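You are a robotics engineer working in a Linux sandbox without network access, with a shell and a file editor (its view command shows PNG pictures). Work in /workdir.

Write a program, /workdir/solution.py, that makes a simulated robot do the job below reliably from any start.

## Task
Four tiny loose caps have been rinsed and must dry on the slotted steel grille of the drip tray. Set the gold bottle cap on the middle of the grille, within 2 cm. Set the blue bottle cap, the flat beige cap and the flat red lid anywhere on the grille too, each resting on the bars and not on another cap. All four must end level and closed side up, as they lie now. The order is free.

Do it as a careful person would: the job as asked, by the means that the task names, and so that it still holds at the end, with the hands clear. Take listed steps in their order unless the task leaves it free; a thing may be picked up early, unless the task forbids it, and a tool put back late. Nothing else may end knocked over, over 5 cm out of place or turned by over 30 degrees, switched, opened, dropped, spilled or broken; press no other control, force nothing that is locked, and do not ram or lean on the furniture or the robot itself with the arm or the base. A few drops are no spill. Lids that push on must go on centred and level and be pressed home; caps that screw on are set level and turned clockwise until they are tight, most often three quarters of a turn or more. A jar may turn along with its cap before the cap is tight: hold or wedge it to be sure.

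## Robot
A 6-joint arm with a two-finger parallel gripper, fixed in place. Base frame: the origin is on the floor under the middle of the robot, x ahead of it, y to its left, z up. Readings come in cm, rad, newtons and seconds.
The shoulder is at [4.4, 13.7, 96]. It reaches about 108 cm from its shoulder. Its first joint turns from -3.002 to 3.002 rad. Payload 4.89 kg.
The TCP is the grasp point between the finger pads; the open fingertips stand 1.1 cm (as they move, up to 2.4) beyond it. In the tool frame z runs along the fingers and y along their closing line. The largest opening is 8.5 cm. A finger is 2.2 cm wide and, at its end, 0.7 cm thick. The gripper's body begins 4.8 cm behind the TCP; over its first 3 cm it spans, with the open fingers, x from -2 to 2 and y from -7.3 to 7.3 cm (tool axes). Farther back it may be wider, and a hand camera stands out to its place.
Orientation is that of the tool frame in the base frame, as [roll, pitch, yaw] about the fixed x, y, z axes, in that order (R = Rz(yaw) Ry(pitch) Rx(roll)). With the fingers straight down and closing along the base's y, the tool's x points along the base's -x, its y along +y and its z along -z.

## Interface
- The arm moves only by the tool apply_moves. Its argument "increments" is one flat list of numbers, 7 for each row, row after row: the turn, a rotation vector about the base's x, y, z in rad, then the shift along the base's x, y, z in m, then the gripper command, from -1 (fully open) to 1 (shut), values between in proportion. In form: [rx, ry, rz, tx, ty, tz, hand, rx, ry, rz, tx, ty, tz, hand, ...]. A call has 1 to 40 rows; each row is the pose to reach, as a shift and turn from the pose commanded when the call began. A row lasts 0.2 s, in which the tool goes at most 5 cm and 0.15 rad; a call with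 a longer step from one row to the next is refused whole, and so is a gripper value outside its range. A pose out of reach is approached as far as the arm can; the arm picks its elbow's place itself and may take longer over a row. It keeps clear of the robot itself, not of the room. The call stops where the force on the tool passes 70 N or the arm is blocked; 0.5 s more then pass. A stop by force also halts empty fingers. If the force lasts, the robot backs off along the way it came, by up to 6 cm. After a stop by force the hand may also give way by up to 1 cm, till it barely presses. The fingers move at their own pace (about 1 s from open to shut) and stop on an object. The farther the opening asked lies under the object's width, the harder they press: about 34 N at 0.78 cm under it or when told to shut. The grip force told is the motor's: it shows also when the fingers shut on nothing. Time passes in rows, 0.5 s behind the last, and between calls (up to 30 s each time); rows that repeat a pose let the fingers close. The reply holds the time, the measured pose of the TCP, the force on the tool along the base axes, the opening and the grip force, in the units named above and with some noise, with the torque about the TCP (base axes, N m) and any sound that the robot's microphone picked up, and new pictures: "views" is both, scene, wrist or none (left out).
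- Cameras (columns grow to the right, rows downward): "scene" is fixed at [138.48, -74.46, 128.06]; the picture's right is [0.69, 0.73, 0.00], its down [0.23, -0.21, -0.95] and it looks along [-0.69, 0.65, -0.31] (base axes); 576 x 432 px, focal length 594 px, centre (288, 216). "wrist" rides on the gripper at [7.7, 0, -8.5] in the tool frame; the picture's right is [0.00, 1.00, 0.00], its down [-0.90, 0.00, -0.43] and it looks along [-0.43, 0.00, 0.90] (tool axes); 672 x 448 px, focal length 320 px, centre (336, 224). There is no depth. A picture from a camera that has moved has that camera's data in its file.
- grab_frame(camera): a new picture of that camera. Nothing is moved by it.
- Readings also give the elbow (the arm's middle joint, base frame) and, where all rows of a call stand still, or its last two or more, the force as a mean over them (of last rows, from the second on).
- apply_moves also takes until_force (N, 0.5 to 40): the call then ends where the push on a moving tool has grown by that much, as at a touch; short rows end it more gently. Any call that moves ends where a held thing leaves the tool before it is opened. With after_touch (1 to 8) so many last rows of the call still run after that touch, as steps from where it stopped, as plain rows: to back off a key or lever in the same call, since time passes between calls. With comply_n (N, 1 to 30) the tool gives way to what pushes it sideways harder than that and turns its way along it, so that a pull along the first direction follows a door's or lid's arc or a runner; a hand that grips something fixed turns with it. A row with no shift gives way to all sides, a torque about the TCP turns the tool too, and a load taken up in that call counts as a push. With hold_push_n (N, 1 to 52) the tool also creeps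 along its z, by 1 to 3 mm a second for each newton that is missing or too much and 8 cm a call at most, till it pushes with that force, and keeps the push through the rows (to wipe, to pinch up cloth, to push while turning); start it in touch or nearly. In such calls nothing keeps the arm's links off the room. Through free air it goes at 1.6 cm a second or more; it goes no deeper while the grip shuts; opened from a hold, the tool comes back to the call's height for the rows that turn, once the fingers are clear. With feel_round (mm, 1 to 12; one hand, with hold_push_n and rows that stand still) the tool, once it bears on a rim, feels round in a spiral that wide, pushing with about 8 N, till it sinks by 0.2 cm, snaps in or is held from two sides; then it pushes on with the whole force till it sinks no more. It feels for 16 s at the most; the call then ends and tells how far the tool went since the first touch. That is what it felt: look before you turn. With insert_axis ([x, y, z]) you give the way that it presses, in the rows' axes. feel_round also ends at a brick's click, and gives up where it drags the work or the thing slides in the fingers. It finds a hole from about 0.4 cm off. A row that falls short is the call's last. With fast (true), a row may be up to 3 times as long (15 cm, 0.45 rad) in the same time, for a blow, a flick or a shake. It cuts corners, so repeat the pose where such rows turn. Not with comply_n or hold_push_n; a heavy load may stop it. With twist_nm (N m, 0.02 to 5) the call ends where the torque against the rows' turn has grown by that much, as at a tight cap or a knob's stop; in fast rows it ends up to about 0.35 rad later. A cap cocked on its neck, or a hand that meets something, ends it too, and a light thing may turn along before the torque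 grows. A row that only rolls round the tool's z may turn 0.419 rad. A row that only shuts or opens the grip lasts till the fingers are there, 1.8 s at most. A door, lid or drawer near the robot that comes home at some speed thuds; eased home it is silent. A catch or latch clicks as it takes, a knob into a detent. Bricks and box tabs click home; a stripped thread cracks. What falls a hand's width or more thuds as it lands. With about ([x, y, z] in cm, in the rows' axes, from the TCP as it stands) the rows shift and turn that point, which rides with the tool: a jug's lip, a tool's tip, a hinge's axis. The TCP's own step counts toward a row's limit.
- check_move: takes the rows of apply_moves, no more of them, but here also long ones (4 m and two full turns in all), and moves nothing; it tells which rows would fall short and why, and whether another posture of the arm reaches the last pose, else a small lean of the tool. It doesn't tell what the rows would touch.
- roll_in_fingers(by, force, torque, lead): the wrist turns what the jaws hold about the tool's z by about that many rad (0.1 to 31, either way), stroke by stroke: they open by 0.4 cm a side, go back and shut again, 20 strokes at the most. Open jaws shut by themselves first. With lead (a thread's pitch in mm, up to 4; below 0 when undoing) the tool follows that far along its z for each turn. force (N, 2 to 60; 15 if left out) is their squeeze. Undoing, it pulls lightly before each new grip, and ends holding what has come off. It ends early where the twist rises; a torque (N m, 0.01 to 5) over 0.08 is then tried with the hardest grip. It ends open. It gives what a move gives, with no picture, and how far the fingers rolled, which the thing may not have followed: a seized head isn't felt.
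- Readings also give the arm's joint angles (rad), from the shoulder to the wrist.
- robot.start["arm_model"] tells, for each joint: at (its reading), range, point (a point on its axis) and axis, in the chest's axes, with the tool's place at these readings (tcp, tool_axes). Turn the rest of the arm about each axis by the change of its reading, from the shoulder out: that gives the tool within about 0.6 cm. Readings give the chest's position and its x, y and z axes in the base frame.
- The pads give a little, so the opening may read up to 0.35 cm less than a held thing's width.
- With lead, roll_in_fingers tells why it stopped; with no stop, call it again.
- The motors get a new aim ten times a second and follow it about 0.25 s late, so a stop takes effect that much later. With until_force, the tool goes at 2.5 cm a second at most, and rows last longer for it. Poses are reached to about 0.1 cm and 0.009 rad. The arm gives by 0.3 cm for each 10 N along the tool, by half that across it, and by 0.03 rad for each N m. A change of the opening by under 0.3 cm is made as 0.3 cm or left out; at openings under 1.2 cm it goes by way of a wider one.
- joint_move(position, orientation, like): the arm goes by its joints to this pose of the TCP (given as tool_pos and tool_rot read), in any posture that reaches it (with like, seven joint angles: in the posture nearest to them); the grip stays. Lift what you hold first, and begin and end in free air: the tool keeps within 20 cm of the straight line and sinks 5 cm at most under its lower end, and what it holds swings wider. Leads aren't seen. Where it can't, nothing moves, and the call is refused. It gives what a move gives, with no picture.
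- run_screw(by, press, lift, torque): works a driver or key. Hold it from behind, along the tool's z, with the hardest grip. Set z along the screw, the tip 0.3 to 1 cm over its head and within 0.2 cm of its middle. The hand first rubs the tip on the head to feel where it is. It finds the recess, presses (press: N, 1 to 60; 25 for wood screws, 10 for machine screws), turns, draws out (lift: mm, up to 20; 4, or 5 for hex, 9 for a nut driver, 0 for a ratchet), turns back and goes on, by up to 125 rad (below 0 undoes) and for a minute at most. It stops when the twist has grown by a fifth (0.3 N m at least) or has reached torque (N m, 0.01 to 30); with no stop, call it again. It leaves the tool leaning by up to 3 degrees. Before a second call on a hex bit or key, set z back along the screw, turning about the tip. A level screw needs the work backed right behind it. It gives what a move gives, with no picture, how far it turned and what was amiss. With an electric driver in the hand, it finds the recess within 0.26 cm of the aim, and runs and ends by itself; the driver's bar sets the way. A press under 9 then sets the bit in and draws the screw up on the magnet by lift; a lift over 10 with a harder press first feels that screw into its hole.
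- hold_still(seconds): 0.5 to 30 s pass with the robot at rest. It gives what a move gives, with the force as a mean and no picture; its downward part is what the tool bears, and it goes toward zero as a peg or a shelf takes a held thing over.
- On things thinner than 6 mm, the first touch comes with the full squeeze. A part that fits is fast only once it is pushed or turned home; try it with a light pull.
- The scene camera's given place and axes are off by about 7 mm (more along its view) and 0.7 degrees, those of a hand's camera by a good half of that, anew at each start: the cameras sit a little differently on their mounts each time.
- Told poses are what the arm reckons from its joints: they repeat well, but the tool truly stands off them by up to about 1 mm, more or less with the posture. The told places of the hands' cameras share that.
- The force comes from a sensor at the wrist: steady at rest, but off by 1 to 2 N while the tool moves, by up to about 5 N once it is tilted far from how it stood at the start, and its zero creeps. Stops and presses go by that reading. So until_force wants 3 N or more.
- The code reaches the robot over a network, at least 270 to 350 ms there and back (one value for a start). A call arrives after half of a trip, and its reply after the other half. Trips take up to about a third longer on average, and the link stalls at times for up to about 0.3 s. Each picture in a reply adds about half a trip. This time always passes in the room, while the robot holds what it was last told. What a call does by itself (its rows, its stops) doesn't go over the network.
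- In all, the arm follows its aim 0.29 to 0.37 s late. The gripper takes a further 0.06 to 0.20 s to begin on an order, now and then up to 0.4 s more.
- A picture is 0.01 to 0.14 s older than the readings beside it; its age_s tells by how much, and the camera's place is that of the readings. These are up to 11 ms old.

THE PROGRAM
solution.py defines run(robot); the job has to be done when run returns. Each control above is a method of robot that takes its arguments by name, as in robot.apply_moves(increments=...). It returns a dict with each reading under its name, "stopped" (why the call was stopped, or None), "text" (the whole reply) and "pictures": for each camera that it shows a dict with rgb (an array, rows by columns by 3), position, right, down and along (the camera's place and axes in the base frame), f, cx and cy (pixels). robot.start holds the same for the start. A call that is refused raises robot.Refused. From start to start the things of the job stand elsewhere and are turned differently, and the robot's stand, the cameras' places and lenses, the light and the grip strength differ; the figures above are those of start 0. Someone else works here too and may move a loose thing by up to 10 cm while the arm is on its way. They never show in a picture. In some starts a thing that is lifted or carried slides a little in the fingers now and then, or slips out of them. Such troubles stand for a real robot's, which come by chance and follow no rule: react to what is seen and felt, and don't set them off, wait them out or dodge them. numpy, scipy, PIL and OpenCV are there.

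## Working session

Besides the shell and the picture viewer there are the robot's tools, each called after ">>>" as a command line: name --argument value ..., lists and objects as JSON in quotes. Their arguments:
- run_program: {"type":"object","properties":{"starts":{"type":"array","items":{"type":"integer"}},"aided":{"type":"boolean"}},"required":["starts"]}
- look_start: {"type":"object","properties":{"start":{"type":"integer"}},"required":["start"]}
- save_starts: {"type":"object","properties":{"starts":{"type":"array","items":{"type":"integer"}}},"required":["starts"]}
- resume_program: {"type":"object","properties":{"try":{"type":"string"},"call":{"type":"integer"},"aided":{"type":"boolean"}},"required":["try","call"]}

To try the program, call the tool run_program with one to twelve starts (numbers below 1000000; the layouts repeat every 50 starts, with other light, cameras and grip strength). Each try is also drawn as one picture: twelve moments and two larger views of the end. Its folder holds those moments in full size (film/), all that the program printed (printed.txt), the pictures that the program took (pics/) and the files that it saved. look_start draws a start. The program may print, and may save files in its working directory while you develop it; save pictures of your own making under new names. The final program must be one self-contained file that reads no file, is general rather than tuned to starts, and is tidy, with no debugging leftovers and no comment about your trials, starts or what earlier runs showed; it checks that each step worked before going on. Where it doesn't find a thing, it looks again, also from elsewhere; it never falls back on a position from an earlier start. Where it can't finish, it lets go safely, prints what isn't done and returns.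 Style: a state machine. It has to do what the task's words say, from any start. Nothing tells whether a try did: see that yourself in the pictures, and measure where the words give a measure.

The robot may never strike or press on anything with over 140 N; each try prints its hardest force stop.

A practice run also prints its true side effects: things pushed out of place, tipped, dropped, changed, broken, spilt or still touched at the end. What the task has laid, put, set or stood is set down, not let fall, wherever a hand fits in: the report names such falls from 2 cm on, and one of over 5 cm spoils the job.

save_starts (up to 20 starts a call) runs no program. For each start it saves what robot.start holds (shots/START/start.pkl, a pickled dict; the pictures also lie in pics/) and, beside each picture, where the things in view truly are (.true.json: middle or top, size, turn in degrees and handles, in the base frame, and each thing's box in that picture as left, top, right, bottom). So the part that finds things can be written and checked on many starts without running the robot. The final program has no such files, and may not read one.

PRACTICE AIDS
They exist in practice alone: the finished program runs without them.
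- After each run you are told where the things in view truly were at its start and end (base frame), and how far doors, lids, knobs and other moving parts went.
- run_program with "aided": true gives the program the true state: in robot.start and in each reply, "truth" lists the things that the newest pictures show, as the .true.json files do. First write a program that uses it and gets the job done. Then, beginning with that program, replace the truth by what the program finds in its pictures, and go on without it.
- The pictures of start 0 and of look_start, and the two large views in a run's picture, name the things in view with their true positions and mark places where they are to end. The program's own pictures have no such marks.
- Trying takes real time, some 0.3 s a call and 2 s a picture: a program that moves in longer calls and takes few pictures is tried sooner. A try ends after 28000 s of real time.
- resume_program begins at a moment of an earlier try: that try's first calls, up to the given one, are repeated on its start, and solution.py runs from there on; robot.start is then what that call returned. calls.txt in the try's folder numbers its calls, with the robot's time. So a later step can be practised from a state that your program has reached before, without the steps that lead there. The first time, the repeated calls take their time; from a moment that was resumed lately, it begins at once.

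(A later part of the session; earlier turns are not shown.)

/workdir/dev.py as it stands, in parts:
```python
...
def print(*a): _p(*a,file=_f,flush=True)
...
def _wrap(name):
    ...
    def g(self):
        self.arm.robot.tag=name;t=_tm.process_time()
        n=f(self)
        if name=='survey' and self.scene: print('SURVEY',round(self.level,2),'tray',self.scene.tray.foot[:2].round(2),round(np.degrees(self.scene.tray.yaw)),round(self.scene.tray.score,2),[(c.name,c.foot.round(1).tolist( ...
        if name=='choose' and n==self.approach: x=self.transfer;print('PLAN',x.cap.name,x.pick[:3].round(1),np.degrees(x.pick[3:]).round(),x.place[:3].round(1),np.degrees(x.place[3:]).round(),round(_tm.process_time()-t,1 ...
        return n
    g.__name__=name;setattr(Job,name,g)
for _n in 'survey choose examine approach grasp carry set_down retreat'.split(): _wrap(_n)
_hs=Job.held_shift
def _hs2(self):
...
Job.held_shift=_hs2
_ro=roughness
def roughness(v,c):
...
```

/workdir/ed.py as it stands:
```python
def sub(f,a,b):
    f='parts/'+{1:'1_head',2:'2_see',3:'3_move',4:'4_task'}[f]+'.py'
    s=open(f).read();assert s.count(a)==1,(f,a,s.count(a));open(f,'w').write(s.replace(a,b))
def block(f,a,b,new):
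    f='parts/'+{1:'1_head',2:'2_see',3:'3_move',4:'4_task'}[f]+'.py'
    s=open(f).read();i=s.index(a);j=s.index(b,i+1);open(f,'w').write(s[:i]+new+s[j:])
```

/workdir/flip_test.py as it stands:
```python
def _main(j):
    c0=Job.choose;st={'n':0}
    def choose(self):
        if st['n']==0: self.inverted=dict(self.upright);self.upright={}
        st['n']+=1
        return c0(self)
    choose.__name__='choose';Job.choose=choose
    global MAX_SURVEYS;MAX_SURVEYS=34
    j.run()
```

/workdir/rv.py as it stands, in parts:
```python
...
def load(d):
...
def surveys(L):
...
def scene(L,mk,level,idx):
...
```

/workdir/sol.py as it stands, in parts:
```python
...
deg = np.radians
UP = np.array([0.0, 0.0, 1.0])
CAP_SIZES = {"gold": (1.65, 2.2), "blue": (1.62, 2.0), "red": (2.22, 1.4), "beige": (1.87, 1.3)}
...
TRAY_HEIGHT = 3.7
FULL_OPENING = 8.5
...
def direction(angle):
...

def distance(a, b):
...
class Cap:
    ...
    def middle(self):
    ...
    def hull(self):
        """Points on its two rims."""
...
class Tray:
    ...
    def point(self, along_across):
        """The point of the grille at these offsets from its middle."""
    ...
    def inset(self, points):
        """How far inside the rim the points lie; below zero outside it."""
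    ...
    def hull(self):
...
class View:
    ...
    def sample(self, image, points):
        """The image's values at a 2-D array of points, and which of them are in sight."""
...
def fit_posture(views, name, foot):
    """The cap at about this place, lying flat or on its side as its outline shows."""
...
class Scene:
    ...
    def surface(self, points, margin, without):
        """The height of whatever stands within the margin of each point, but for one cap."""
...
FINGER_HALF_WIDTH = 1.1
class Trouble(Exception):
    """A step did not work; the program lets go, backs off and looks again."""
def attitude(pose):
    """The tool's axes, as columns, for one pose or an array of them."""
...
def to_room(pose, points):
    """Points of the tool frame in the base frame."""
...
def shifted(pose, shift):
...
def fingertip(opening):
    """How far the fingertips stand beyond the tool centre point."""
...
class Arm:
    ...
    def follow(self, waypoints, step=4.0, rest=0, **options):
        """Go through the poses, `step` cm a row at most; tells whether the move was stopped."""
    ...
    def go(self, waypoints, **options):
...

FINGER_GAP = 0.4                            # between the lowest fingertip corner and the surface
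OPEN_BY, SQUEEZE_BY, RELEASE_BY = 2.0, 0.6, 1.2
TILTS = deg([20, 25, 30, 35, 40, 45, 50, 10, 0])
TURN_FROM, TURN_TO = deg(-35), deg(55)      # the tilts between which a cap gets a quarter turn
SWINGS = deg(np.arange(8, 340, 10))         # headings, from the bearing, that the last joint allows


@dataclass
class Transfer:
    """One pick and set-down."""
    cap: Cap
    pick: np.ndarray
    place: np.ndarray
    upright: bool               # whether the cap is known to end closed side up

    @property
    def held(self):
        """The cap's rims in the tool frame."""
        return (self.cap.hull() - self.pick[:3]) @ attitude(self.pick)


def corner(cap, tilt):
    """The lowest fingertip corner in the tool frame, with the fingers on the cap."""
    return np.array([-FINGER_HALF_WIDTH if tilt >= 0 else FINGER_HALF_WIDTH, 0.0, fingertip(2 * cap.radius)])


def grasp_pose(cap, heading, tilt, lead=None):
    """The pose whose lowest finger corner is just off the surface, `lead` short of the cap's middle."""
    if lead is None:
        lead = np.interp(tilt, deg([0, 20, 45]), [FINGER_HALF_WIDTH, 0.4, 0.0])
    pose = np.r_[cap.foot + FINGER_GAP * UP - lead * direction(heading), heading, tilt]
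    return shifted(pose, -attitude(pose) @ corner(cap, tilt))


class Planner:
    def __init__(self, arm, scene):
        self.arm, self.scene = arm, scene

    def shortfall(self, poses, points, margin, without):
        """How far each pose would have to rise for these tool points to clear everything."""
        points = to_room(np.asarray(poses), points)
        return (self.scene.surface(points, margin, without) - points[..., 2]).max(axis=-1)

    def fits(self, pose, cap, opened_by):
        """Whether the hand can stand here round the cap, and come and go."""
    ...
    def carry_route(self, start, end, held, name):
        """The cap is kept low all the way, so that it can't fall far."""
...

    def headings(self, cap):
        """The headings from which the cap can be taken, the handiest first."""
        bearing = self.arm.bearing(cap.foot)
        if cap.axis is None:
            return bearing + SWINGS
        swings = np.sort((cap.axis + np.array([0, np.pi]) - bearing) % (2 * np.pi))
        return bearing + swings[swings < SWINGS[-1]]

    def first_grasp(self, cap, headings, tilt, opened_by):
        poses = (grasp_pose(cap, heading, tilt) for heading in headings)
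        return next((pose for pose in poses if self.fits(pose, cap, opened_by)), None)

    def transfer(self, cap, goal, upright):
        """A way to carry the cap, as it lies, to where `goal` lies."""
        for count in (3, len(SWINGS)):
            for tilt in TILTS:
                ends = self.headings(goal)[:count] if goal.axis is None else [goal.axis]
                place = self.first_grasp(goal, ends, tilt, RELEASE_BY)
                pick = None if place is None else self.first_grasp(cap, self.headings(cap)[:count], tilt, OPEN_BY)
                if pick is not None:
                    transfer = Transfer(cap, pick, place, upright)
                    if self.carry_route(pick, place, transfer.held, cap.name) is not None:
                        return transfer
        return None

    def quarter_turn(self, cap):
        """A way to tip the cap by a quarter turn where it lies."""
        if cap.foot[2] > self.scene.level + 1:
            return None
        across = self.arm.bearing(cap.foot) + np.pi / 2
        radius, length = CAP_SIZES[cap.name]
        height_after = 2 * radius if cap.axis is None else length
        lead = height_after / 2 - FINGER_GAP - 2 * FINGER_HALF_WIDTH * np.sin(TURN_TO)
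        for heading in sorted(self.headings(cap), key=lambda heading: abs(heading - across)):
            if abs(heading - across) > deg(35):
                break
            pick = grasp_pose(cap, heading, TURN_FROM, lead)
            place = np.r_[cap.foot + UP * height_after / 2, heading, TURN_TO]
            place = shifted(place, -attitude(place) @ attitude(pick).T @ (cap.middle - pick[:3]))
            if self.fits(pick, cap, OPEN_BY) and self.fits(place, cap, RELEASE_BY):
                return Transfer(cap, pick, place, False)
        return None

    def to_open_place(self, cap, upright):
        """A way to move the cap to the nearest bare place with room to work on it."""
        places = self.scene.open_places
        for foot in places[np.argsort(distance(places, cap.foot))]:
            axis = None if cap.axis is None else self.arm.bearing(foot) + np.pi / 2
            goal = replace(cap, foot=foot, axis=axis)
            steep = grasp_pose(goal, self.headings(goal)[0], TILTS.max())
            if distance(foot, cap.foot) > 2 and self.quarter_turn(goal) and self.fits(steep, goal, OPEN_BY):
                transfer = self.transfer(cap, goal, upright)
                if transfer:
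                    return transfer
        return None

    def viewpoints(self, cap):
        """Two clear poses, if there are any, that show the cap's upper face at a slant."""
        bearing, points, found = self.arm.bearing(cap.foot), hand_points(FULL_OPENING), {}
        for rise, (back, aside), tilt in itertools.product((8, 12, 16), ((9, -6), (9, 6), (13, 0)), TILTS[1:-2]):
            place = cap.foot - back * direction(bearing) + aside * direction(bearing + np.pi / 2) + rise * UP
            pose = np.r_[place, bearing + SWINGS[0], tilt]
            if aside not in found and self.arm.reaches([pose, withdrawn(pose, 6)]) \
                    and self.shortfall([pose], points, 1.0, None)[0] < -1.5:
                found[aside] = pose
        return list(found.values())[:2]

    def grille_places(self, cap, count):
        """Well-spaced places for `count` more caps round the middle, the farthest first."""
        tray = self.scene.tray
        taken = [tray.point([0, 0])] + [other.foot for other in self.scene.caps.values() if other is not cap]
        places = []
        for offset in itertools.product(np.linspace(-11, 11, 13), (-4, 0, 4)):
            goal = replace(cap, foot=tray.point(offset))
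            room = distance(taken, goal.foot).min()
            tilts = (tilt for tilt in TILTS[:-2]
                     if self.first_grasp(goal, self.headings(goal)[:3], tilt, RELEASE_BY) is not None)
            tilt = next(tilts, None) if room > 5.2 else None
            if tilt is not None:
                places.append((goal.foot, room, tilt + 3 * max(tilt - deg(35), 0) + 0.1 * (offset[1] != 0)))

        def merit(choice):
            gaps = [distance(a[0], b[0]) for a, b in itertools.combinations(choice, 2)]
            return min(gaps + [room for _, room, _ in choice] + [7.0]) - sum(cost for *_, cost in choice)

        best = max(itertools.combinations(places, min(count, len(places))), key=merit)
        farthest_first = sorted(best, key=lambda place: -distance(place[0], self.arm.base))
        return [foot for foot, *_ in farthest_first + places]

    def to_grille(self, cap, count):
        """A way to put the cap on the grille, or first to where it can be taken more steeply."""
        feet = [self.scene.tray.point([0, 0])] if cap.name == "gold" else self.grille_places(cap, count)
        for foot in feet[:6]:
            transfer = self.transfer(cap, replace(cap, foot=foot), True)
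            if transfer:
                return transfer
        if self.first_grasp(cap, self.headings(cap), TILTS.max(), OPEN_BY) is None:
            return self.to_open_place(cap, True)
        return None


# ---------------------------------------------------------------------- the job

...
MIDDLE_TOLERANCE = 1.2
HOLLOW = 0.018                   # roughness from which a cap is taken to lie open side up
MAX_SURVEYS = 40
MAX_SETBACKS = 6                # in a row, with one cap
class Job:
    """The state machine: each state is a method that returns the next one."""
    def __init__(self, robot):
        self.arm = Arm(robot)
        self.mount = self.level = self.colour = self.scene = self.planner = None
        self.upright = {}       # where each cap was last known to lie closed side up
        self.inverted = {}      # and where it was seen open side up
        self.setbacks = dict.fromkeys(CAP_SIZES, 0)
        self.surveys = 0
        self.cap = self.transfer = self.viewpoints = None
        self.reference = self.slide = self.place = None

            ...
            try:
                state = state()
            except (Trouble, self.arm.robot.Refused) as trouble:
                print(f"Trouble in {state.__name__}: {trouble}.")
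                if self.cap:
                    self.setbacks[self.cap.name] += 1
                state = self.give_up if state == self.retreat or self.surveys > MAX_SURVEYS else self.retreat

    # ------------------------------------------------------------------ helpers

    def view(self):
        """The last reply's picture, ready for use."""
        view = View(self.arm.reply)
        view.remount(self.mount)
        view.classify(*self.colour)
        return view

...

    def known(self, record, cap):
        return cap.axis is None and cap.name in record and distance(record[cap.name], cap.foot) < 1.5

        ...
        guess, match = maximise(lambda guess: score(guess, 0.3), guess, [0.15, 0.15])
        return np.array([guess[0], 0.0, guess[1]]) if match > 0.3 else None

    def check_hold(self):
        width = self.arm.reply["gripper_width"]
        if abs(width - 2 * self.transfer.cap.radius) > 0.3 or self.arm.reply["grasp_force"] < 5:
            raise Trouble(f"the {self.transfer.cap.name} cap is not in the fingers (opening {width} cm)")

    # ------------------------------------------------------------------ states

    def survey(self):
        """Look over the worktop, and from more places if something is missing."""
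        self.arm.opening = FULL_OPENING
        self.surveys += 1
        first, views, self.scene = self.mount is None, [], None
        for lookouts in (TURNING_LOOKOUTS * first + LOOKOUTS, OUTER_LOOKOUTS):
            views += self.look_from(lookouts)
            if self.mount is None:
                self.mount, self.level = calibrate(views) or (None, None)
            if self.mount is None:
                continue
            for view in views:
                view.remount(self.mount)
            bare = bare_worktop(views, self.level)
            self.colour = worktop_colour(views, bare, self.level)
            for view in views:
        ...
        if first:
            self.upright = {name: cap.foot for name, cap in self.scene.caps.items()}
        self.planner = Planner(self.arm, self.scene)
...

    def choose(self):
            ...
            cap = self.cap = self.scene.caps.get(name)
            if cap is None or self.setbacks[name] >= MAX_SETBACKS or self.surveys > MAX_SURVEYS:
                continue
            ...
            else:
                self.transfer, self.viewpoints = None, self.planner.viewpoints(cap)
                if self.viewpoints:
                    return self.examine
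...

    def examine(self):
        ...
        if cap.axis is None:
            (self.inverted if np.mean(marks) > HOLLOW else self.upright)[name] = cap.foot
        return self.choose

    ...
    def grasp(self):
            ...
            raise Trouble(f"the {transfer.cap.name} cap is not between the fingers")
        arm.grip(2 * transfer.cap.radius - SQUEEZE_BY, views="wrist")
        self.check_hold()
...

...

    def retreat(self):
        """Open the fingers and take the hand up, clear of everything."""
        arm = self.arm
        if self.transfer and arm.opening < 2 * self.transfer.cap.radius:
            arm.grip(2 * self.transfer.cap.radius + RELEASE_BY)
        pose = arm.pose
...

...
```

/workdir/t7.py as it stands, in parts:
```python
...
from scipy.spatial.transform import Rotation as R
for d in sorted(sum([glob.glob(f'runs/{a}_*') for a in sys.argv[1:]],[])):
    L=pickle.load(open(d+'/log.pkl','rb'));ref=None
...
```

```bash
cd /workdir && cp -r parts parts_v1 && cat > e1.py <<'E'
from ed import *
block(3,'FINGER_GAP = 0.4','class Planner','''FINGER_GAP = 0.4                            # between the lowest fingertip corner and the surface
OPEN_BY, SQUEEZE_BY, RELEASE_BY = 2.0, 0.6, 1.2
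TURN_FROM, TURN_TO = deg(-35), deg(55)      # the tilts between which a cap gets a quarter turn
SWINGS = deg(np.arange(8, 340, 10))         # headings, from the bearing, that the last joint allows

# A grip is the hand's tilt and its lead: how far its lowest corner stays short of the cap's middle.
USUAL_GRIPS = [(deg(20), 0.4), (deg(25), 0.32), (deg(30), 0.24), (deg(35), 0.16), (deg(40), 0.08),
               (deg(45), 0.0), (deg(50), 0.0), (deg(10), 0.75), (0.0, 1.1)]
WALL_GRIPS = [(deg(20), 1.1), (deg(30), 0.9), (deg(40), 0.7), (0.0, 1.6), (deg(-20), -1.1), (deg(-30), -0.9)]
STEEPEST_GRIP = max(USUAL_GRIPS)
UPRIGHT, INVERTED, PLACED = "closed side up", "open side up", "set on the grille"


@dataclass
class Transfer:
    """One pick and set-down."""
    cap: Cap
    pick: np.ndarray
    place: np.ndarray
    outcome: str = None         # how the cap will lie, if that is known

    @property
    def held(self):
        """The cap's rims in the tool frame."""
        return (self.cap.hull() - self.pick[:3]) @ attitude(self.pick)


def grasp_pose(cap, heading, tilt, lead):
    """The pose round the cap whose lowest finger corner is just off the surface."""
    corner = [-FINGER_HALF_WIDTH if tilt >= 0 else FINGER_HALF_WIDTH, 0.0, fingertip(2 * cap.radius)]
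    pose = np.r_[cap.foot + FINGER_GAP * UP - lead * direction(heading), heading, tilt]
    return shifted(pose, -attitude(pose) @ corner)


''')
block(3,'    def headings(self, cap)','    def quarter_turn','''    def headings(self, cap):
        """The headings from which the cap can be taken, the handiest first."""
        bearing = self.arm.bearing(cap.foot)
        if cap.axis is not None:
            swings = np.sort((cap.axis + deg([0, 180]) - bearing) % (2 * np.pi))
        else:
            swings = np.r_[SWINGS, (self.scene.tray.yaw + deg([0, 90, 180, 270]) - bearing) % (2 * np.pi)]
        return bearing + swings[swings <= SWINGS[-1]]

    def first_grasp(self, cap, headings, grip, opened_by):
        poses = (grasp_pose(cap, heading, *grip) for heading in headings)
        return next((pose for pose in poses if self.fits(pose, cap, opened_by)), None)

    def transfer(self, cap, goals, outcome):
        """A way to carry the cap, as it lies, to where one of the goals lies."""
        for grips, count in ((USUAL_GRIPS, 3), (USUAL_GRIPS, None), (WALL_GRIPS, None)):
            picks = [self.first_grasp(cap, self.headings(cap)[:count], grip, OPEN_BY) for grip in grips]
            for goal, (grip, pick) in itertools.product(goals, zip(grips, picks)):
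                if pick is None:
                    continue
                place = self.first_grasp(goal, self.headings(goal)[:count], grip, RELEASE_BY)
                transfer = Transfer(cap, pick, place, outcome)
                if place is not None and self.carry_route(pick, place, transfer.held, cap.name) is not None:
                    return transfer
        return None

''')
sub(3,'return Transfer(cap, pick, place, False)','return Transfer(cap, pick, place)')
block(3,'    def to_open_place','    def viewpoints','''    def to_open_place(self, cap, outcome):
        """A way to move the cap to a bare place nearby with room to work on it."""
        def roomy(goal):
            steep = grasp_pose(goal, self.headings(goal)[0], *STEEPEST_GRIP)
            return self.quarter_turn(goal) and self.fits(steep, goal, OPEN_BY)

        goals = (replace(cap, foot=foot, axis=None if cap.axis is None else self.arm.bearing(foot) + np.pi / 2)
                 for foot in sorted(self.scene.open_places, key=lambda foot: distance(foot, cap.foot))
                 if distance(foot, cap.foot) > 2)
        return self.transfer(cap, list(itertools.islice(filter(roomy, goals), 8)), outcome)

''')
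sub(3,"for rise, (back, aside), tilt in itertools.product((8, 12, 16), ((9, -6), (9, 6), (13, 0)), TILTS[1:-2]):",
"for rise, (back, aside), tilt in itertools.product((8, 12, 16), ((9, -6), (9, 6), (13, 0)),\n                                                           deg(np.arange(25, 51, 5))):")
sub(3,'''            tilts = (tilt for tilt in TILTS[:-2]
                     if self.first_grasp(goal, self.headings(goal)[:3], tilt, RELEASE_BY) is not None)''','''            tilts = (grip[0] for grip in USUAL_GRIPS
                     if self.first_grasp(goal, self.headings(goal)[:3], grip, RELEASE_BY) is not None)''')
s=open('parts/3_move.py').read();i=s.index('    def to_grille')
open('parts/3_move.py','w').write(s[:i]+'''    def to_grille(self, cap, count):
        """A way to put the cap on the grille, or first to where it can be taken more steeply."""
        feet = [self.scene.tray.point([0, 0])] if cap.name == "gold" else self.grille_places(cap, count)
        others = [other for other in self.scene.caps.values() if other is not cap]
        goals = [replace(cap, foot=foot) for foot in feet[:6]
                 if all(distance(foot, other.foot) > cap.radius + other.radius + 0.5 for other in others)]
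        transfer = self.transfer(cap, goals, PLACED)
        if goals and not transfer and self.first_grasp(cap, self.headings(cap), STEEPEST_GRIP, OPEN_BY) is None:
            return self.to_open_place(cap, UPRIGHT)
        return transfer


''')

block(4,'        self.upright = {}','    # ------------------------------------------------------------------ helpers','''        self.records = {}       # for each cap, where it last lay and how
        self.setbacks = dict.fromkeys(CAP_SIZES, 0)
        self.surveys = 0
        self.cap = self.transfer = self.viewpoints = None

    def run(self):
        state = self.survey
        while state:
            try:
                state = state()
            except (Trouble, self.arm.robot.Refused) as trouble:
                print(f"Trouble in {state.__name__}: {trouble}.")
                if self.cap:
                    self.setbacks[self.cap.name] += 1
                if state == self.retreat:
                    state = self.give_up
                else:
                    state = self.put_back if state == self.carry and self.holding() else self.retreat

''')
block(4,'    def known(self','    # ------------------------------------------------------------------ states','''    def lie(self, cap):
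        """How the cap lies, if that is known: it has not moved since it was noted."""
        foot, how = self.records.get(cap.name, (cap.foot, None))
        return how if cap.axis is None and distance(foot, cap.foot) < 1.5 else None

    def in_place(self, cap):
        tray = self.scene.tray
        if cap.name == "gold":
            return self.lie(cap) == PLACED and distance(cap.foot, tray.foot) < MIDDLE_TOLERANCE
        return self.lie(cap) == PLACED and tray.inset(cap.foot) > cap.radius + 1.0

    def undone(self):
        caps = self.scene.caps if self.scene else {}
        return [name for name in CAP_SIZES if name not in caps or not self.in_place(caps[name])]

    def holding(self):
        reply = self.arm.reply
        return abs(reply["gripper_width"] - 2 * self.cap.radius) < 0.3 and reply["grasp_force"] > 5

    def check_hold(self):
        if not self.holding():
            raise Trouble(f"the {self.cap.name} cap is not in the fingers")

    def feel_down(self):
        """Lower the hand slowly, by the tray's height and a little more at most, till it touches."""
        return self.arm.follow(shifted(self.arm.pose, -(TRAY_HEIGHT + 2.0) * UP), step=0.15, until_force=3)

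''')
sub(4,'''        self.arm.opening = FULL_OPENING
        self.surveys += 1
''','''        if self.surveys == MAX_SURVEYS:
            return self.give_up
        self.surveys += 1
        self.arm.opening, self.cap = FULL_OPENING, None
''')
sub(4,"self.upright = {name: cap.foot for name, cap in self.scene.caps.items()}","self.records = {name: (cap.foot, UPRIGHT) for name, cap in self.scene.caps.items()}")
block(4,'            if cap is None or self.setbacks','            else:\n                self.transfer, self.viewpoints','''            if cap is None or self.setbacks[name] >= MAX_SETBACKS:
                continue
            lie = self.lie(cap)
            if cap.axis is not None or lie == INVERTED:
                self.transfer = self.planner.quarter_turn(cap) or self.planner.to_open_place(cap, lie)
            elif lie:
                self.transfer = self.planner.to_grille(cap, len(set(undone) - {"gold"}))
''')
sub(4,"(self.inverted if np.mean(marks) > HOLLOW else self.upright)[name] = cap.foot","self.records[name] = cap.foot, INVERTED if np.mean(marks) > HOLLOW else UPRIGHT")
block(4,'        arm.grip(2 * transfer.cap.radius - SQUEEZE_BY','    def retreat','''        arm.grip(2 * transfer.cap.radius - SQUEEZE_BY)
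        del self.records[transfer.cap.name]
        self.check_hold()
        return self.carry

    def carry(self):
        """Lift the cap and take it to just above its place; a move ends by itself if it is lost."""
        transfer, arm = self.transfer, self.arm
        arm.go(shifted(arm.pose, 1.5 * UP), step=0.8)
        self.check_hold()
        route = self.planner.carry_route(arm.pose, transfer.place, transfer.held, transfer.cap.name)
        if route is None:
            raise Trouble("no clear way for the cap")
        arm.go(route, step=2.8)
        self.check_hold()
        return self.set_down

    def set_down(self):
        """Lower the cap till it touches, at the height where it should if all is as it was."""
        transfer, arm = self.transfer, self.arm
        touched = (arm.follow(shifted(transfer.place, 0.6 * UP), step=0.25, until_force=4)
                   or arm.follow(shifted(transfer.place, -0.7 * UP), step=0.08, until_force=3)
                   or self.feel_down())
        self.check_hold()
        if not touched or abs(arm.pose[2] - transfer.place[2]) > 0.8:
            raise Trouble(f"the {transfer.cap.name} cap did not touch down where it should")
        self.records[transfer.cap.name] = to_room(arm.pose, transfer.held).mean(axis=0), transfer.outcome
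        self.setbacks[transfer.cap.name] = 0
        return self.retreat

    def put_back(self):
        """Set down a cap that can't be carried on, right where the hand is."""
        self.feel_down()
        return self.retreat

''')
sub(4,"del self.records[transfer.cap.name]","self.records.pop(transfer.cap.name, None)")
sub(4,'''        if self.transfer and arm.opening < 2 * self.transfer.cap.radius:
            arm.grip(2 * self.transfer.cap.radius + RELEASE_BY)''','''        if self.cap and arm.opening < 2 * self.cap.radius:
            arm.grip(2 * self.cap.radius + RELEASE_BY)''')
E
python e1.py && python - <<'E'
s=open('/workdir/dev.py').read()
i=s.index('_hs=Job.held_shift');j=s.index('_ro=roughness')
s=s[:i]+s[j:]
s=s.replace("set_down retreat'","set_down put_back retreat'")
s=s.replace("np.degrees(x.place[3:]).round(),round","np.degrees(x.place[3:]).round(),x.outcome,round")
open('/workdir/dev.py','w').write(s)
E
cat > drop_test.py <<'E'
def _main(j):
    global MAX_SURVEYS;MAX_SURVEYS=40
    rng=np.random.default_rng(int(abs(j.arm.reply['pictures']['wrist']['rgb'].astype(int).sum()))+SEED)
    spy=j.arm.robot;am=spy.apply_moves;done=set()
    def apply_moves(**k):
        rows=np.array(k['increments']).reshape(-1,7)
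        if spy.tag=='carry' and len(rows)>5 and j.transfer.outcome==PLACED and j.cap.name not in done and j.cap.foot[2]<95:
            done.add(j.cap.name)
            P=j.arm.pose[:3]+rows[:,3:6]*100
            want=rng.uniform(*ZONE);ins=j.scene.tray.inset(P)
            n=int(np.argmax(ins>want)) if (ins>want).any() else len(rows)-2
            rows=rows[:n+3].copy();rows[n:,6]=1-2*(2*j.cap.radius+0.7)/8.5
            r=dict(am(increments=rows.ravel().tolist()));r['stopped']='test drop'
            print(f'DROP {j.cap.name} at inset {ins[n]:.1f}')
            return r
        return am(**k)
    spy.apply_moves=apply_moves
    j.run()
ZONE=(-9,2);SEED=0
E
sed -i 's/self.inverted=dict(self.upright);self.upright={}/self.records={n:(f,INVERTED) for n,(f,h) in self.records.items()}/' flip_test.py
sh build.sh drop_test.py && python -m pyflakes sol.py; cat > t8.py <<'E'
import sys,time
from rv import *
class Rb: pass
for d in sys.argv[1:]:
    L,mk,level=load(d);idx=surveys(L)[0]
    V,bare,S=scene(L,mk,level,idx);rb=Rb();rb.start=L[0][1];P=Planner(Arm(rb),S)
    for n,c in S.caps.items():
        t=time.time();x=P.to_grille(c,3);y=P.to_open_place(c,None);print(n,x.pick.round(1),x.place.round(1),y.place.round(1),round(time.time()-t,1))
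E
python t8.py runs/013_start12
```

```text
blue [65.2 -9.  95.9 -0.   0.7] [106.1 -15.1  99.6  -0.    0.7] [ 66.3 -14.5  95.9  -0.1   0.3] 0.4
beige [ 65.3 -21.8  95.8  -0.2   0.7] [106.1 -15.1  99.5  -0.    0.7] [ 63.4 -17.5  95.9  -0.2   0.3] 0.4
red [65.4  3.9 95.8  0.2  0.7] [106.1 -15.1  99.5  -0.    0.7] [60.4  6.5 95.8  0.3  0.3] 0.4
gold [65.3 16.7 95.9  0.4  0.7] [ 1.069e+02 -8.400e+00  9.960e+01  1.000e-01  7.000e-01] [66.3 12.4 95.9  0.3  0.3] 0.1
python3.13: No module named pyflakes
```

>>> run_program --starts '[50,51,53,54,58,59,63,64]' --aided true

```text
start 50: the program ran to its end; ended at 1150 s after 380 calls; force stops 0; side effects: none; picture: runs/014_start50/film.png
truly, at the start (base frame, cm): olive oil bottle cap middle [71.0, 7.0, 94.1], turned -90.0 degrees; drip tray middle [101.2, -13.6, 94.8], turned 59.0 degrees; seasoned salt jar cap middle [71.0, -32.0, 93.6], turned -90.0 degrees; white wine vinegar bottle cap middle [71.0, -19.0, 94.0], turned -90.0 degrees; curry powder jar lid middle [71.0, -6.0, 93.7], turned -90.0 degrees; seasoned salt jar middle [78.3, 20.3, 96.5], turned 10.0 degrees
truly, at the end (base frame, cm): olive oil bottle cap middle [101.1, -13.5, 97.8], turned -102.0 degrees; drip tray middle [101.2, -13.6, 94.8], turned 59.0 degrees; seasoned salt jar cap middle [92.0, -21.0, 97.3], turned -18.0 degrees; white wine vinegar bottle cap middle [104.7, -7.2, 97.7], turned -109.0 degrees; curry powder jar lid middle [99.0, -25.0, 97.4], turned 106.0 degrees; seasoned salt jar middle [78.3, 20.3, 96.5], turned 10.0 degrees

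start 51: the program ran to its end; ended at 670 s after 232 calls; force stops 0; side effects: none; picture: runs/014_start51/film.png
truly, at the start (base frame, cm): olive oil bottle cap middle [71.0, 17.0, 94.1], turned -90.0 degrees; drip tray middle [92.6, 1.3, 94.8], turned 144.0 degrees; seasoned salt jar cap middle [71.0, -22.0, 93.6], turned -90.0 degrees; white wine vinegar bottle cap middle [71.0, -9.0, 94.0], turned -90.0 degrees; curry powder jar lid middle [71.0, 4.0, 93.7], turned -90.0 degrees
truly, at the end (base frame, cm): olive oil bottle cap middle [92.7, 1.3, 97.8], turned -157.0 degrees; drip tray middle [92.6, 1.3, 94.8], turned 144.0 degrees; seasoned salt jar cap middle [84.5, 2.6, 97.3], turned -65.0 degrees; white wine vinegar bottle cap middle [100.0, -4.3, 97.7], turned -84.0 degrees; curry powder jar lid middle [89.3, 8.9, 97.4], turned -89.0 degrees

start 53: the program ran to its end; ended at 615 s after 212 calls; force stops 0; side effects: none; picture: runs/014_start53/film.png
truly, at the start (base frame, cm): olive oil bottle cap middle [66.0, 17.0, 94.1], turned -90.0 degrees; drip tray middle [95.1, -7.7, 94.8], turned -115.0 degrees; seasoned salt jar cap middle [66.0, -22.0, 93.6], turned -90.0 degrees; white wine vinegar bottle cap middle [66.0, -9.0, 94.0], turned -90.0 degrees; curry powder jar lid middle [66.0, 4.0, 93.7], turned -90.0 degrees
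truly, at the end (base frame, cm): olive oil bottle cap middle [95.3, -7.6, 97.8], turned 95.0 degrees; drip tray middle [95.1, -7.7, 94.8], turned -115.0 degrees; seasoned salt jar cap middle [86.8, -16.0, 97.3], turned -77.0 degrees; white wine vinegar bottle cap middle [98.5, -1.2, 97.7], turned -61.0 degrees; curry powder jar lid middle [94.3, -19.4, 97.4], turned -104.0 degrees
truly, parts that move: grinder head turns from 0 (shut) to 360 (open) degrees: -0 at the start, -0 to -0 on the way, -0 at the end

start 54: the program ran to its end; ended at 431 s after 148 calls; force stops 0; side effects: white wine vinegar bottle cap was let fall 3 cm into its place; picture: runs/014_start54/film.png
truly, at the start (base frame, cm): olive oil bottle cap middle [66.0, 12.0, 94.1], turned -90.0 degrees; drip tray middle [91.0, -17.0, 94.8], turned 73.0 degrees; seasoned salt jar cap middle [66.0, -27.0, 93.6], turned -90.0 degrees; white wine vinegar bottle cap middle [66.0, -14.0, 94.0], turned -90.0 degrees; curry powder jar lid middle [66.0, -1.0, 93.7], turned -90.0 degrees; dip dish middle [88.0, -51.0, 94.5], turned -90.0 degrees; ramekin middle [92.0, -40.0, 95.3], turned -90.0 degrees
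truly, at the end (base frame, cm): olive oil bottle cap middle [90.6, -17.3, 97.8], turned -98.0 degrees; drip tray middle [91.0, -17.0, 94.8], turned 73.0 degrees; seasoned salt jar cap middle [87.6, -27.8, 97.3], turned -86.0 degrees; white wine vinegar bottle cap middle [78.0, -31.9, 94.6], turned 28.0 degrees; curry powder jar lid middle [96.8, -11.4, 97.4], turned -98.0 degrees; seasoned salt jar middle [80.0, 23.2, 96.5], turned -28.0 degrees

start 58: the program ran to its end; ended at 755 s after 252 calls; force stops 0; side effects: none; picture: runs/014_start58/film.png
truly, at the start (base frame, cm): olive oil bottle cap middle [66.0, 12.0, 94.1], turned -90.0 degrees; drip tray middle [87.9, -16.6, 94.8], turned 26.0 degrees; seasoned salt jar cap middle [66.0, -27.0, 93.6], turned -90.0 degrees; white wine vinegar bottle cap middle [66.0, -14.0, 94.0], turned -90.0 degrees; curry powder jar lid middle [66.0, -1.0, 93.7], turned -90.0 degrees
truly, at the end (base frame, cm): olive oil bottle cap middle [88.2, -16.7, 97.8], turned 153.0 degrees; drip tray middle [87.9, -16.6, 94.8], turned 26.0 degrees; seasoned salt jar cap middle [76.5, -17.8, 97.3], turned -42.0 degrees; white wine vinegar bottle cap middle [94.8, -13.5, 97.7], turned -77.0 degrees; curry powder jar lid middle [79.8, -24.8, 97.4], turned -110.0 degrees; seasoned salt jar middle [78.0, 21.7, 96.5], turned 164.0 degrees

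start 59: the program ran to its end; ended at 875 s after 293 calls; force stops 0; side effects: none; picture: runs/014_start59/film.png
truly, at the start (base frame, cm): olive oil bottle cap middle [71.0, 12.0, 94.1], turned -90.0 degrees; drip tray middle [94.3, -18.1, 94.8], turned -22.0 degrees; seasoned salt jar cap middle [71.0, -27.0, 93.6], turned -90.0 degrees; white wine vinegar bottle cap middle [71.0, -14.0, 94.0], turned -90.0 degrees; curry powder jar lid middle [71.0, -1.0, 93.7], turned -90.0 degrees
truly, at the end (base frame, cm): olive oil bottle cap middle [94.7, -20.4, 97.8], turned -105.0 degrees; drip tray middle [94.3, -20.1, 94.8], turned -22.0 degrees; seasoned salt jar cap middle [86.1, -21.2, 97.3], turned -91.0 degrees; white wine vinegar bottle cap middle [101.2, -23.2, 97.7], turned 77.0 degrees; curry powder jar lid middle [89.2, -13.8, 97.4], turned -85.0 degrees

start 63: the program ran to its end; ended at 565 s after 190 calls; force stops 0; side effects: wine vinegar/cap doesn't lie flat; picture: runs/014_start63/film.png
truly, at the start (base frame, cm): olive oil bottle cap middle [66.0, 12.0, 94.1], turned -90.0 degrees; drip tray middle [94.5, -18.9, 94.8], turned -27.0 degrees; seasoned salt jar cap middle [66.0, -27.0, 93.6], turned -90.0 degrees; white wine vinegar bottle cap middle [66.0, -14.0, 94.0], turned -90.0 degrees; curry powder jar lid middle [66.0, -1.0, 93.7], turned -90.0 degrees
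truly, at the end (base frame, cm): olive oil bottle cap middle [94.8, -20.2, 97.8], turned -141.0 degrees; drip tray middle [94.8, -19.9, 94.8], turned -25.0 degrees; seasoned salt jar cap middle [91.7, -14.2, 97.3], turned -49.0 degrees; white wine vinegar bottle cap middle [82.4, -25.6, 94.6], turned 58.0 degrees; curry powder jar lid middle [101.5, -23.4, 97.4], turned -106.0 degrees; curry powder jar middle [83.4, 23.1, 98.5], turned -126.0 degrees

start 64: the program ran to its end; ended at 672 s after 232 calls; force stops 0; side effects: none; picture: runs/014_start64/film.png
truly, at the start (base frame, cm): olive oil bottle cap middle [71.0, 7.0, 94.1], turned -90.0 degrees; drip tray middle [102.3, -8.6, 94.8], turned -127.0 degrees; seasoned salt jar cap middle [71.0, -32.0, 93.6], turned -90.0 degrees; white wine vinegar bottle cap middle [71.0, -19.0, 94.0], turned -90.0 degrees; curry powder jar lid middle [71.0, -6.0, 93.7], turned -90.0 degrees; seasoned salt jar middle [81.7, 21.0, 96.5], turned -77.0 degrees
truly, at the end (base frame, cm): olive oil bottle cap middle [102.6, -8.6, 97.8], turned -103.0 degrees; drip tray middle [102.3, -8.6, 94.8], turned -127.0 degrees; seasoned salt jar cap middle [92.8, -15.0, 97.3], turned -13.0 degrees; white wine vinegar bottle cap middle [107.1, -2.8, 97.7], turned -72.0 degrees; curry powder jar lid middle [99.1, -19.7, 97.4], turned -102.0 degrees; seasoned salt jar middle [81.7, 21.0, 96.5], turned -77.0 degrees
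```

```bash
cd /workdir && cat > sm2.py <<'E'
import sys,glob,re,pickle,numpy as np,data
for d in sorted(glob.glob(f'runs/{sys.argv[1]}_*')):
    if len(sys.argv)>2 and d.split('start')[1] not in sys.argv[2:]: continue
    print('==',d[5:]);caps={};out=[];n=0
    for l in open(d+'/trace.txt').read().split('\n'):
        m=re.match(r' +(\d+) \w',l)
        if m: n=int(m[1])
        if l.startswith('SURVEY'):
            tr=re.search(r'tray \[ *([-\d.]+) +([-\d.]+) *\] (-?\d+)',l);c=np.array([float(tr[1]),float(tr[2])]);y=np.radians(float(tr[3]));U=np.array([[np.cos(y),np.sin(y)],[-np.sin(y),np.cos(y)]])
            caps={a:(b,ax,s,round(float((np.array([15.5,8.3])-abs(U@(np.array(b[:2])-c))).min()),1)) for a,b,ax,s in eval(l[l.index('[('):])}
            if len(caps)<4: out.append(f'<{n} only {list(caps)}>')
        elif l.startswith('DROP'): out.append('\n  '+l[5:].replace('at inset','@')+':')
        elif l.startswith('PLAN'):
            p=l.split();k=caps[p[1]];o=l.split(']')[-1].split()[:-1];t=l.split(']')[1].split()[-1]
            out.append(f"[{n} {p[1]} in{k[3]} {'side' if k[1] is not None else ''} s{k[2]} t{t} >{o[0]}]")
        elif 'ROUGH' in l: out.append('r'+l.split()[-1])
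        elif 'test drop' in l: pass
        elif l and not l.startswith((' ','All four')): out.append(f'{{{n} '+l[:110]+'}'+(str({k:v for k,v in caps.items() if k in l}) if 'Not done' in l else ''))
    print(' '.join(out))
E
python sm2.py 014
```

```text
== 014_start50
[10 gold in-28.0  s0.74 t25. >set] 
  gold @ 3.1: r0.0054 r0.0048 [30 gold in1.7  s0.72 t25. >set] [50 blue in-15.1  s0.88 t30. >set] 
  blue @ -3.3: r0.125 r0.1023 [70 blue in-1.5  s0.74 t20. >open] [92 blue in-8.5  s0.75 t-35. >None] [112 blue in-8.2 side s0.81 t-35. >None] r0.0049 r0.0045 [134 blue in-8.5  s0.85 t30. >set] [154 red in-21.4  s0.89 t25. >set] 
  red @ 0.2: r0.0668 r0.0705 [174 red in-4.9  s0.81 t20. >open] [194 red in-10.9  s0.74 t-35. >None] r0.0626 r0.0709 [216 red in-12.1  s0.75 t-35. >None] [236 red in-12.1 side s0.84 t-35. >None] r0.0046 r0.0051 [258 red in-11.9  s0.84 t25. >set] [278 beige in-15.5  s0.9 t20. >set] 
  beige @ 1.0: r0.0505 r0.0486 [298 beige in-4.0  s0.84 t20. >open] [318 beige in-7.1  s0.85 t-35. >None] [338 beige in-7.3 side s0.85 t-35. >None] r0.0027 r0.0025 [360 beige in-7.5  s0.9 t20. >set]
== 014_start51
[10 gold in-11.2  s0.78 t20. >set] 
  gold @ 0.4: r0.0688 r0.0697 [30 gold in-6.6  s0.78 t20. >open] [50 gold in-13.6  s0.81 t-35. >None] [70 gold in-13.4 side s0.77 t-35. >None] r0.0048 r0.0068 [92 gold in-13.5  s0.79 t20. >set] [112 blue in-13.0  s0.86 t20. >set] 
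  blue @ 2.2: r0.0045 r0.0062 [132 blue in0.6  s0.85 t20. >set] [152 red in-3.6  s0.87 t20. >set] 
  red @ -3.8: r0.005 r0.0058 [172 red in-3.6  s0.87 t20. >set] [192 beige in-23.3  s0.88 t20. >set] 
  beige @ -7.9: r0.0031 r0.0032 [212 beige in-8.6  s0.85 t20. >set]
== 014_start53
[10 gold in-28.3  s0.74 t20. >set] 
  gold @ -0.2: r0.0784 r0.0696 [30 gold in-11.1  s0.76 t-35. >None] [50 gold in-11.8 side s0.72 t-35. >None] r0.0061 r0.0082 [72 gold in-11.7  s0.7 t20. >set] [92 blue in-17.4  s0.87 t20. >set] 
  blue @ -4.3: r0.0098 r0.0124 [112 blue in-13.5  s0.83 t20. >set] [132 red in-23.2  s0.85 t20. >set] 
  red @ 1.8: r0.0126 r0.0151 [152 red in0.5  s0.85 t20. >set] [172 beige in-12.5  s0.86 t20. >set] 
  beige @ -7.0: r0.0061 r0.0062 [192 beige in-7.5  s0.85 t20. >set]
== 014_start54
[10 gold in-23.4  s0.71 t20. >set] 
  gold @ -0.2: r0.0046 r0.0063 [30 gold in-3.1  s0.66 t20. >set] [50 blue in-16.5  s0.87 t20. >set] 
  blue @ -1.9: [68 red in-19.9  s0.85 t20. >set] 
  red @ -3.9: r0.0095 r0.0115 [88 red in-5.2  s0.81 t20. >set] [108 beige in-12.7  s0.87 t20. >set] 
  beige @ -3.3: r0.005 r0.0048 [128 beige in-4.7  s0.88 t20. >set] {148 Not done: the blue cap.}{'blue': ([78.1, -32.0, 92.9], 114, 0.83, -2.3)}
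== 014_start58
[10 gold in-27.1  s0.76 t20. >set] 
  gold @ -3.0: r0.0029 r0.0053 [30 gold in-3.8  s0.72 t20. >set] [50 blue in-3.8  s0.88 t20. >set] 
  blue @ -3.7: r0.0063 r0.007 [70 blue in-4.7  s0.87 t20. >set] [90 red in-15.4  s0.88 t20. >set] 
  red @ -3.3: r0.0067 r0.0087 [110 red in-5.5  s0.87 t20. >set] [130 beige in-8.9  s0.9 t20. >set] 
  beige @ -2.4: r0.0468 r0.0444 [150 beige in-5.6  s0.87 t20. >open] [170 beige in-12.2  s0.85 t-35. >None] [190 beige in-12.5 side s0.85 t20. >None] [210 beige in-7.9 side s0.85 t-35. >None] r0.0036 r0.0035 [232 beige in-8.1  s0.89 t20. >set]
== 014_start59
[10 gold in-18.0  s0.75 t20. >set] 
  gold @ 2.1: r0.0053 r0.005 [30 gold in2.6  s0.69 t20. >set] [50 blue in-8.7  s0.84 t30. >set] 
  blue @ -0.3: r0.1144 r0.107 [70 blue in-6.8  s0.7 t-35. >None] [90 blue in-7.1 side s0.75 t-35. >None] r0.0039 r0.0047 [112 blue in-7.1  s0.79 t30. >set] [132 red in-13.6  s0.87 t20. >set] 
  red @ -4.5: r0.0044 r0.0051 [152 red in-5.9  s0.82 t20. >set] [172 beige in-7.0  s0.85 t20. >set] 
  beige @ 1.2: r0.0419 r0.0409 [192 beige in-6.8  s0.85 t20. >open] {197 Trouble in carry: the beige cap is not in the fingers.} r0.0427 r0.0374 [211 beige in-7.0  s0.85 t20. >open] [231 beige in-14.7  s0.82 t-35. >None] [251 beige in-14.7 side s0.82 t-35. >None] r0.0028 r0.0027 [273 beige in-14.7  s0.83 t20. >set]
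== 014_start63
[10 gold in-24.1  s0.74 t20. >set] 
  gold @ 2.2: r0.0039 r0.0052 [30 gold in1.9  s0.62 t20. >set] [50 blue in-13.3  s0.86 t30. >set] 
  blue @ -3.8: [68 red in-18.9  s0.84 t30. >set] 
  red @ 3.0: r0.0047 r0.0069 [88 red in2.0  s0.73 t30. >set] [108 beige in-10.5  s0.84 t20. >set] 
  beige @ -0.5: r0.048 r0.0395 [128 beige in-6.7  s0.86 t-35. >None] [148 beige in-6.7 side s0.84 t-35. >None] r0.0034 r0.0029 [170 beige in-6.9  s0.88 t20. >set] {190 Not done: the blue cap.}{'blue': ([82.4, -25.7, 92.9], 148, 0.83, -2.0)}
== 014_start64
[10 gold in-26.3  s0.61 t25. >set] 
  gold @ 2.9: r0.0037 r0.0049 [30 gold in2.4  s0.53 t25. >set] [50 blue in-12.0  s0.88 t25. >set] 
  blue @ -8.3: r0.0063 r0.0066 [70 blue in-8.5  s0.85 t35. >set] [90 red in-18.5  s0.88 t25. >set] 
  red @ -4.0: r0.0068 r0.0081 [110 red in-4.5  s0.85 t25. >set] [130 beige in-22.3  s0.87 t20. >set] 
  beige @ 1.1: r0.0484 r0.0474 [150 beige in-8.6  s0.88 t20. >open] [170 beige in-15.7  s0.86 t-35. >None] [190 beige in-16.0 side s0.86 t-35. >None] r0.0032 r0.0038 [212 beige in-16.2  s0.88 t20. >set]
```

```bash
cd /workdir && grep -n -B6 -A1 "MOVED drip" runs/014_start59/trace.txt runs/014_start63/trace.txt -h | cut -c1-190 | head -50; grep -n -A12 "^PLAN beige" runs/014_start59/trace.txt | sed -n 14,28p | cut -c1-170
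```

```text
--
241:PLAN beige [ 79.7 -30.5  95.9] [-14.  20.] [ 78.4 -38.4  95.9] [-20.  20.] open side up 0.1
242-      193 approach 583.8 [78.29, -30.19, 104.9] F [-0.1, 0.8, -0.5] w 5.74 0.0  
243-      194 approach 586.2 [79.12, -30.36, 99.85] F [0.2, 0.6, 0.1] w 5.74 0.1  
244-      195 grasp 589.3 [79.73, -30.56, 95.87] F [-0.2, 0.8, 0.1] w 5.74 0.0  
245-      196 grasp 591.7 [79.72, -30.57, 95.89] F [-0.1, 0.6, 0.1] w 3.75 21.3  
246-      197 carry 593.1 [79.72, -30.58, 97.35] F [0.0, 0.7, -0.3] w 3.75 0.4  
247-Trouble in carry: the beige cap is not in the fingers.
248-      198 retreat 595.2 [79.72, -30.59, 97.36] F [0.2, 0.7, -0.6] w 4.99 0.0  
249-   MOVED seasoned salt jar cap [79.8, -30.6, 95.2] [79.7, -30.6, 93.6] 180
250-      199 retreat 597.1 [79.15, -30.44, 100.4] F [0.6, 0.7, -0.8] w 4.99 0.1  
251-      200 retreat 598.7 [78.28, -30.24, 106.4] F [0.6, 0.8, -0.5] w 4.99 0.1  
252-      201 retreat 600.7 [75.29, -29.45, 123.9] F [0.7, 0.5, -0.4] w 4.99 0.1  
253-      202 survey 604.1 [84.04, 5.96, 124.05] F [0.3, 0.6, -0.1] w 8.49 0.1  
--
```

```bash
cd /workdir && grep -h "held thing left" runs/01[023]_*/trace.txt | grep -v Trouble | cut -c1-100; python - <<'E'
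import pickle,numpy as np
for d in ('59','63'):
    L=pickle.load(open(f'runs/014_start{d}/log.pkl','rb'));o=None
    for i,(tag,r) in enumerate(L):
        tr=r.get('truth') or [];tr=tr['things'] if isinstance(tr,dict) else tr
        for t in tr:
            if t['name']=='drip tray':
                if o is not None and np.linalg.norm(np.subtract(o,t['centre']))>.15: print(d,i,tag,o,t['centre'],r['tool_pos'],r['contact_force'])
                o=t['centre']
E
grep -n -A6 "DROP blue" runs/014_start59/trace.txt | cut -c1-150; grep -n -B1 "DROP" runs/014_start63/trace.txt | cut -c1-120
```

```text
      16 carry 59.9 [93.64, -13.92, 101.03] F [-0.2, 0.1, 0.4] w 2.72 0.0 stopped in row 23: the hel
carry: a move ended early (stopped in row 23: the held thing left the tool; the commanded pose is no
      16 carry 55.7 [72.38, 3.25, 97.38] F [0.4, 0.8, 0.1] w 2.72 0.0 stopped in row 6: the held thi
carry: a move ended early (stopped in row 6: the held thing left the tool; the commanded pose is now
      16 carry 58.5 [84.07, -2.97, 97.35] F [0.4, 1.3, 0.0] w 2.75 0.1 stopped in row 13: the held t
      99 carry 303.6 [74.01, -28.18, 97.33] F [0.8, 0.7, 0.1] w 3.11 0.0 stopped in row 7: the held 
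      16 carry 59.1 [86.61, -5.49, 101.14] F [-0.1, 0.0, 0.3] w 2.73 0.1 stopped in row 17: the held
      38 carry 124.5 [86.38, -8.12, 97.73] F [0.7, -0.5, 0.2] w 2.55 0.1 stopped in row 14: the held
      100 carry 304.3 [75.54, -19.44, 97.45] F [0.4, 0.0, 0.4] w 3.07 0.1 stopped in row 7: the held
59 16 carry [94.3, -18.1, 94.8] [94.3, -20.1, 94.8] [94.3, -14.68, 101.23] [0.5, 3.9, 1.9]
63 16 carry [94.5, -18.9, 94.8] [94.8, -19.9, 94.8] [87.22, -11.48, 101.0] [-0.2, -0.8, -0.4]
69:DROP blue at inset -0.3
70-Trouble in carry: a move ended early (test drop).
71-      57 retreat 176.4 [82.39, -17.52, 101.13] F [-0.1, 0.7, 0.0] w 4.4 0.1  
72-      58 retreat 178.2 [81.68, -17.47, 104.13] F [0.2, 0.6, 0.0] w 4.4 0.0  
73-      59 retreat 179.9 [80.09, -17.32, 110.15] F [0.2, 0.5, -0.4] w 4.4 0.2  
74-      60 retreat 181.7 [76.68, -16.99, 123.97] F [0.2, 0.7, -0.1] w 4.4 0.0  
75-      61 survey 184.5 [84.0, 6.02, 124.02] F [0.3, 0.8, -0.2] w 8.53 0.1  
18-      16 carry 60.5 [87.22, -11.48, 101.0] F [-0.2, -0.8, -0.4] w 4.01 0.1  
19:DROP gold at inset 2.2
--
68-      56 carry 175.4 [89.51, -28.18, 101.04] F [-0.8, -1.8, -0.5] w 3.94 0.1  
69:DROP blue at inset -3.8
--
90-      74 carry 230.9 [99.05, -18.76, 100.93] F [-1.1, -1.3, -0.4] w 5.17 0.0  
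91:DROP red at inset 3.0
--
140-      114 carry 346.3 [80.24, -19.81, 100.96] F [-0.9, -1.3, -0.9] w 4.45 0.0  
141:DROP beige at inset -0.5
```

```bash
cd /workdir && cat > t9.py <<'E'
import sys,re
from rv import *
S=[]
for d in sorted(sum([glob.glob(f'runs/{a}_*') for a in sys.argv[1:]],[])):
    tx=open(d+'/trace.txt').read().split('\n')
    if not any('ROUGH' in l for l in tx): continue
    L,mk,level=load(d);n=0;seen=set()
    for l in tx:
        m=re.match(r' +(\d+) \w',l)
        if m: n=int(m[1])
        if l.startswith('SURVEY'): caps={a:b for a,b,ax,s in eval(l[l.index('[('):])}
        if 'ROUGH' in l and n not in seen:
            seen.add(n);name=l.split()[1];V=[mk(L[i][1]) for i in (n-1,n) if L[i][0]=='examine']
            c=fit_posture(V,name,np.array(caps[name]))
            for v in V: v.maps={}
            S.append((d[5:],n,V,c))
pickle.dump(S,open('rough.pkl','wb'));print(len(S))
E
python t9.py 011 012 013 014; cat > t10.py <<'E'
from rv import *
S=pickle.load(open('rough.pkl','rb'))
def rough(view,cap,sig,ext=.8,off=10,deg_=4,grey=False):
    x, y = np.meshgrid(*[np.linspace(-ext, ext, 25)] * 2)
    points = cap.foot + np.stack([x * cap.radius, y * cap.radius, np.full_like(x, cap.height)], axis=-1)
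    values, seen = view.sample(cv2.GaussianBlur(view.rgb.astype(np.float32), (0, 0), sig), points)
    if grey: values=values.mean(-1,keepdims=True)
    face = np.hypot(x, y) <= ext
    x, y, shades = x[face], y[face], np.log(values[face] + off)
    basis = np.stack([x ** i * y ** j for i in range(deg_) for j in range(deg_ - i)], axis=-1)
    return np.std(shades - basis @ np.linalg.lstsq(basis, shades, rcond=None)[0])
lab=np.array([np.mean([rough(v,c,1.2) for v in V])>.022 for _,_,V,c in S]);nm=np.array([c.name for *_,c in S])
print(lab.sum(),(~lab).sum())
for a in [(1.2,),(1.2,.8,10,4,True),(1.8,.75,10,4,True),(1.2,.75,10,4,True),(1.2,.8,30,4,True),(1.5,.75,20,3,True),(1.5,.75,30,2,True),(1.5,.7,30,4,True)]:
    r=np.array([np.mean([rough(v,c,*a) for v in V]) for _,_,V,c in S])
    print(a,'closed max %.4f open min %.4f ratio %.1f'%(r[~lab].max(),r[lab].min(),r[lab].min()/r[~lab].max()),[(n,round(r[~lab&(nm==n)].max(),4),round(r[lab&(nm==n)].min(),4)) for n in CAP_SIZES].__str__().replace('np.float64',''))
E
python t10.py
```

```text
71
24 47
(1.2,) closed max 0.0139 open min 0.0361 ratio 2.6 [('gold', (0.0072), (0.0596)), ('blue', (0.011), (0.1125)), ('red', (0.0139), (0.0611)), ('beige', (0.0062), (0.0361))]
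(1.2, 0.8, 10, 4, True) closed max 0.0110 open min 0.0349 ratio 3.2 [('gold', (0.0063), (0.0562)), ('blue', (0.0097), (0.1024)), ('red', (0.011), (0.0516)), ('beige', (0.0053), (0.0349))]
(1.8, 0.75, 10, 4, True) closed max 0.0076 open min 0.0221 ratio 2.9 [('gold', (0.0039), (0.0475)), ('blue', (0.0067), (0.0838)), ('red', (0.0076), (0.037)), ('beige', (0.0037), (0.0221))]
(1.2, 0.75, 10, 4, True) closed max 0.0107 open min 0.0253 ratio 2.4 [('gold', (0.0054), (0.0532)), ('blue', (0.0095), (0.0966)), ('red', (0.0107), (0.0453)), ('beige', (0.0051), (0.0253))]
(1.2, 0.8, 30, 4, True) closed max 0.0087 open min 0.0290 ratio 3.3 [('gold', (0.0056), (0.0501)), ('blue', (0.0078), (0.0647)), ('red', (0.0087), (0.0355)), ('beige', (0.0047), (0.029))]
(1.5, 0.75, 20, 3, True) closed max 0.0082 open min 0.0276 ratio 3.4 [('gold', (0.005), (0.0616)), ('blue', (0.0073), (0.0821)), ('red', (0.0082), (0.0469)), ('beige', (0.0042), (0.0276))]
(1.5, 0.75, 30, 2, True) closed max 0.0084 open min 0.0844 ratio 10.1 [('gold', (0.0061), (0.1017)), ('blue', (0.0071), (0.0925)), ('red', (0.0084), (0.0895)), ('beige', (0.0043), (0.0844))]
(1.5, 0.7, 30, 4, True) closed max 0.0070 open min 0.0153 ratio 2.2 [('gold', (0.0038), (0.0422)), ('blue', (0.0061), (0.0522)), ('red', (0.007), (0.0234)), ('beige', (0.0037), (0.0153))]
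```

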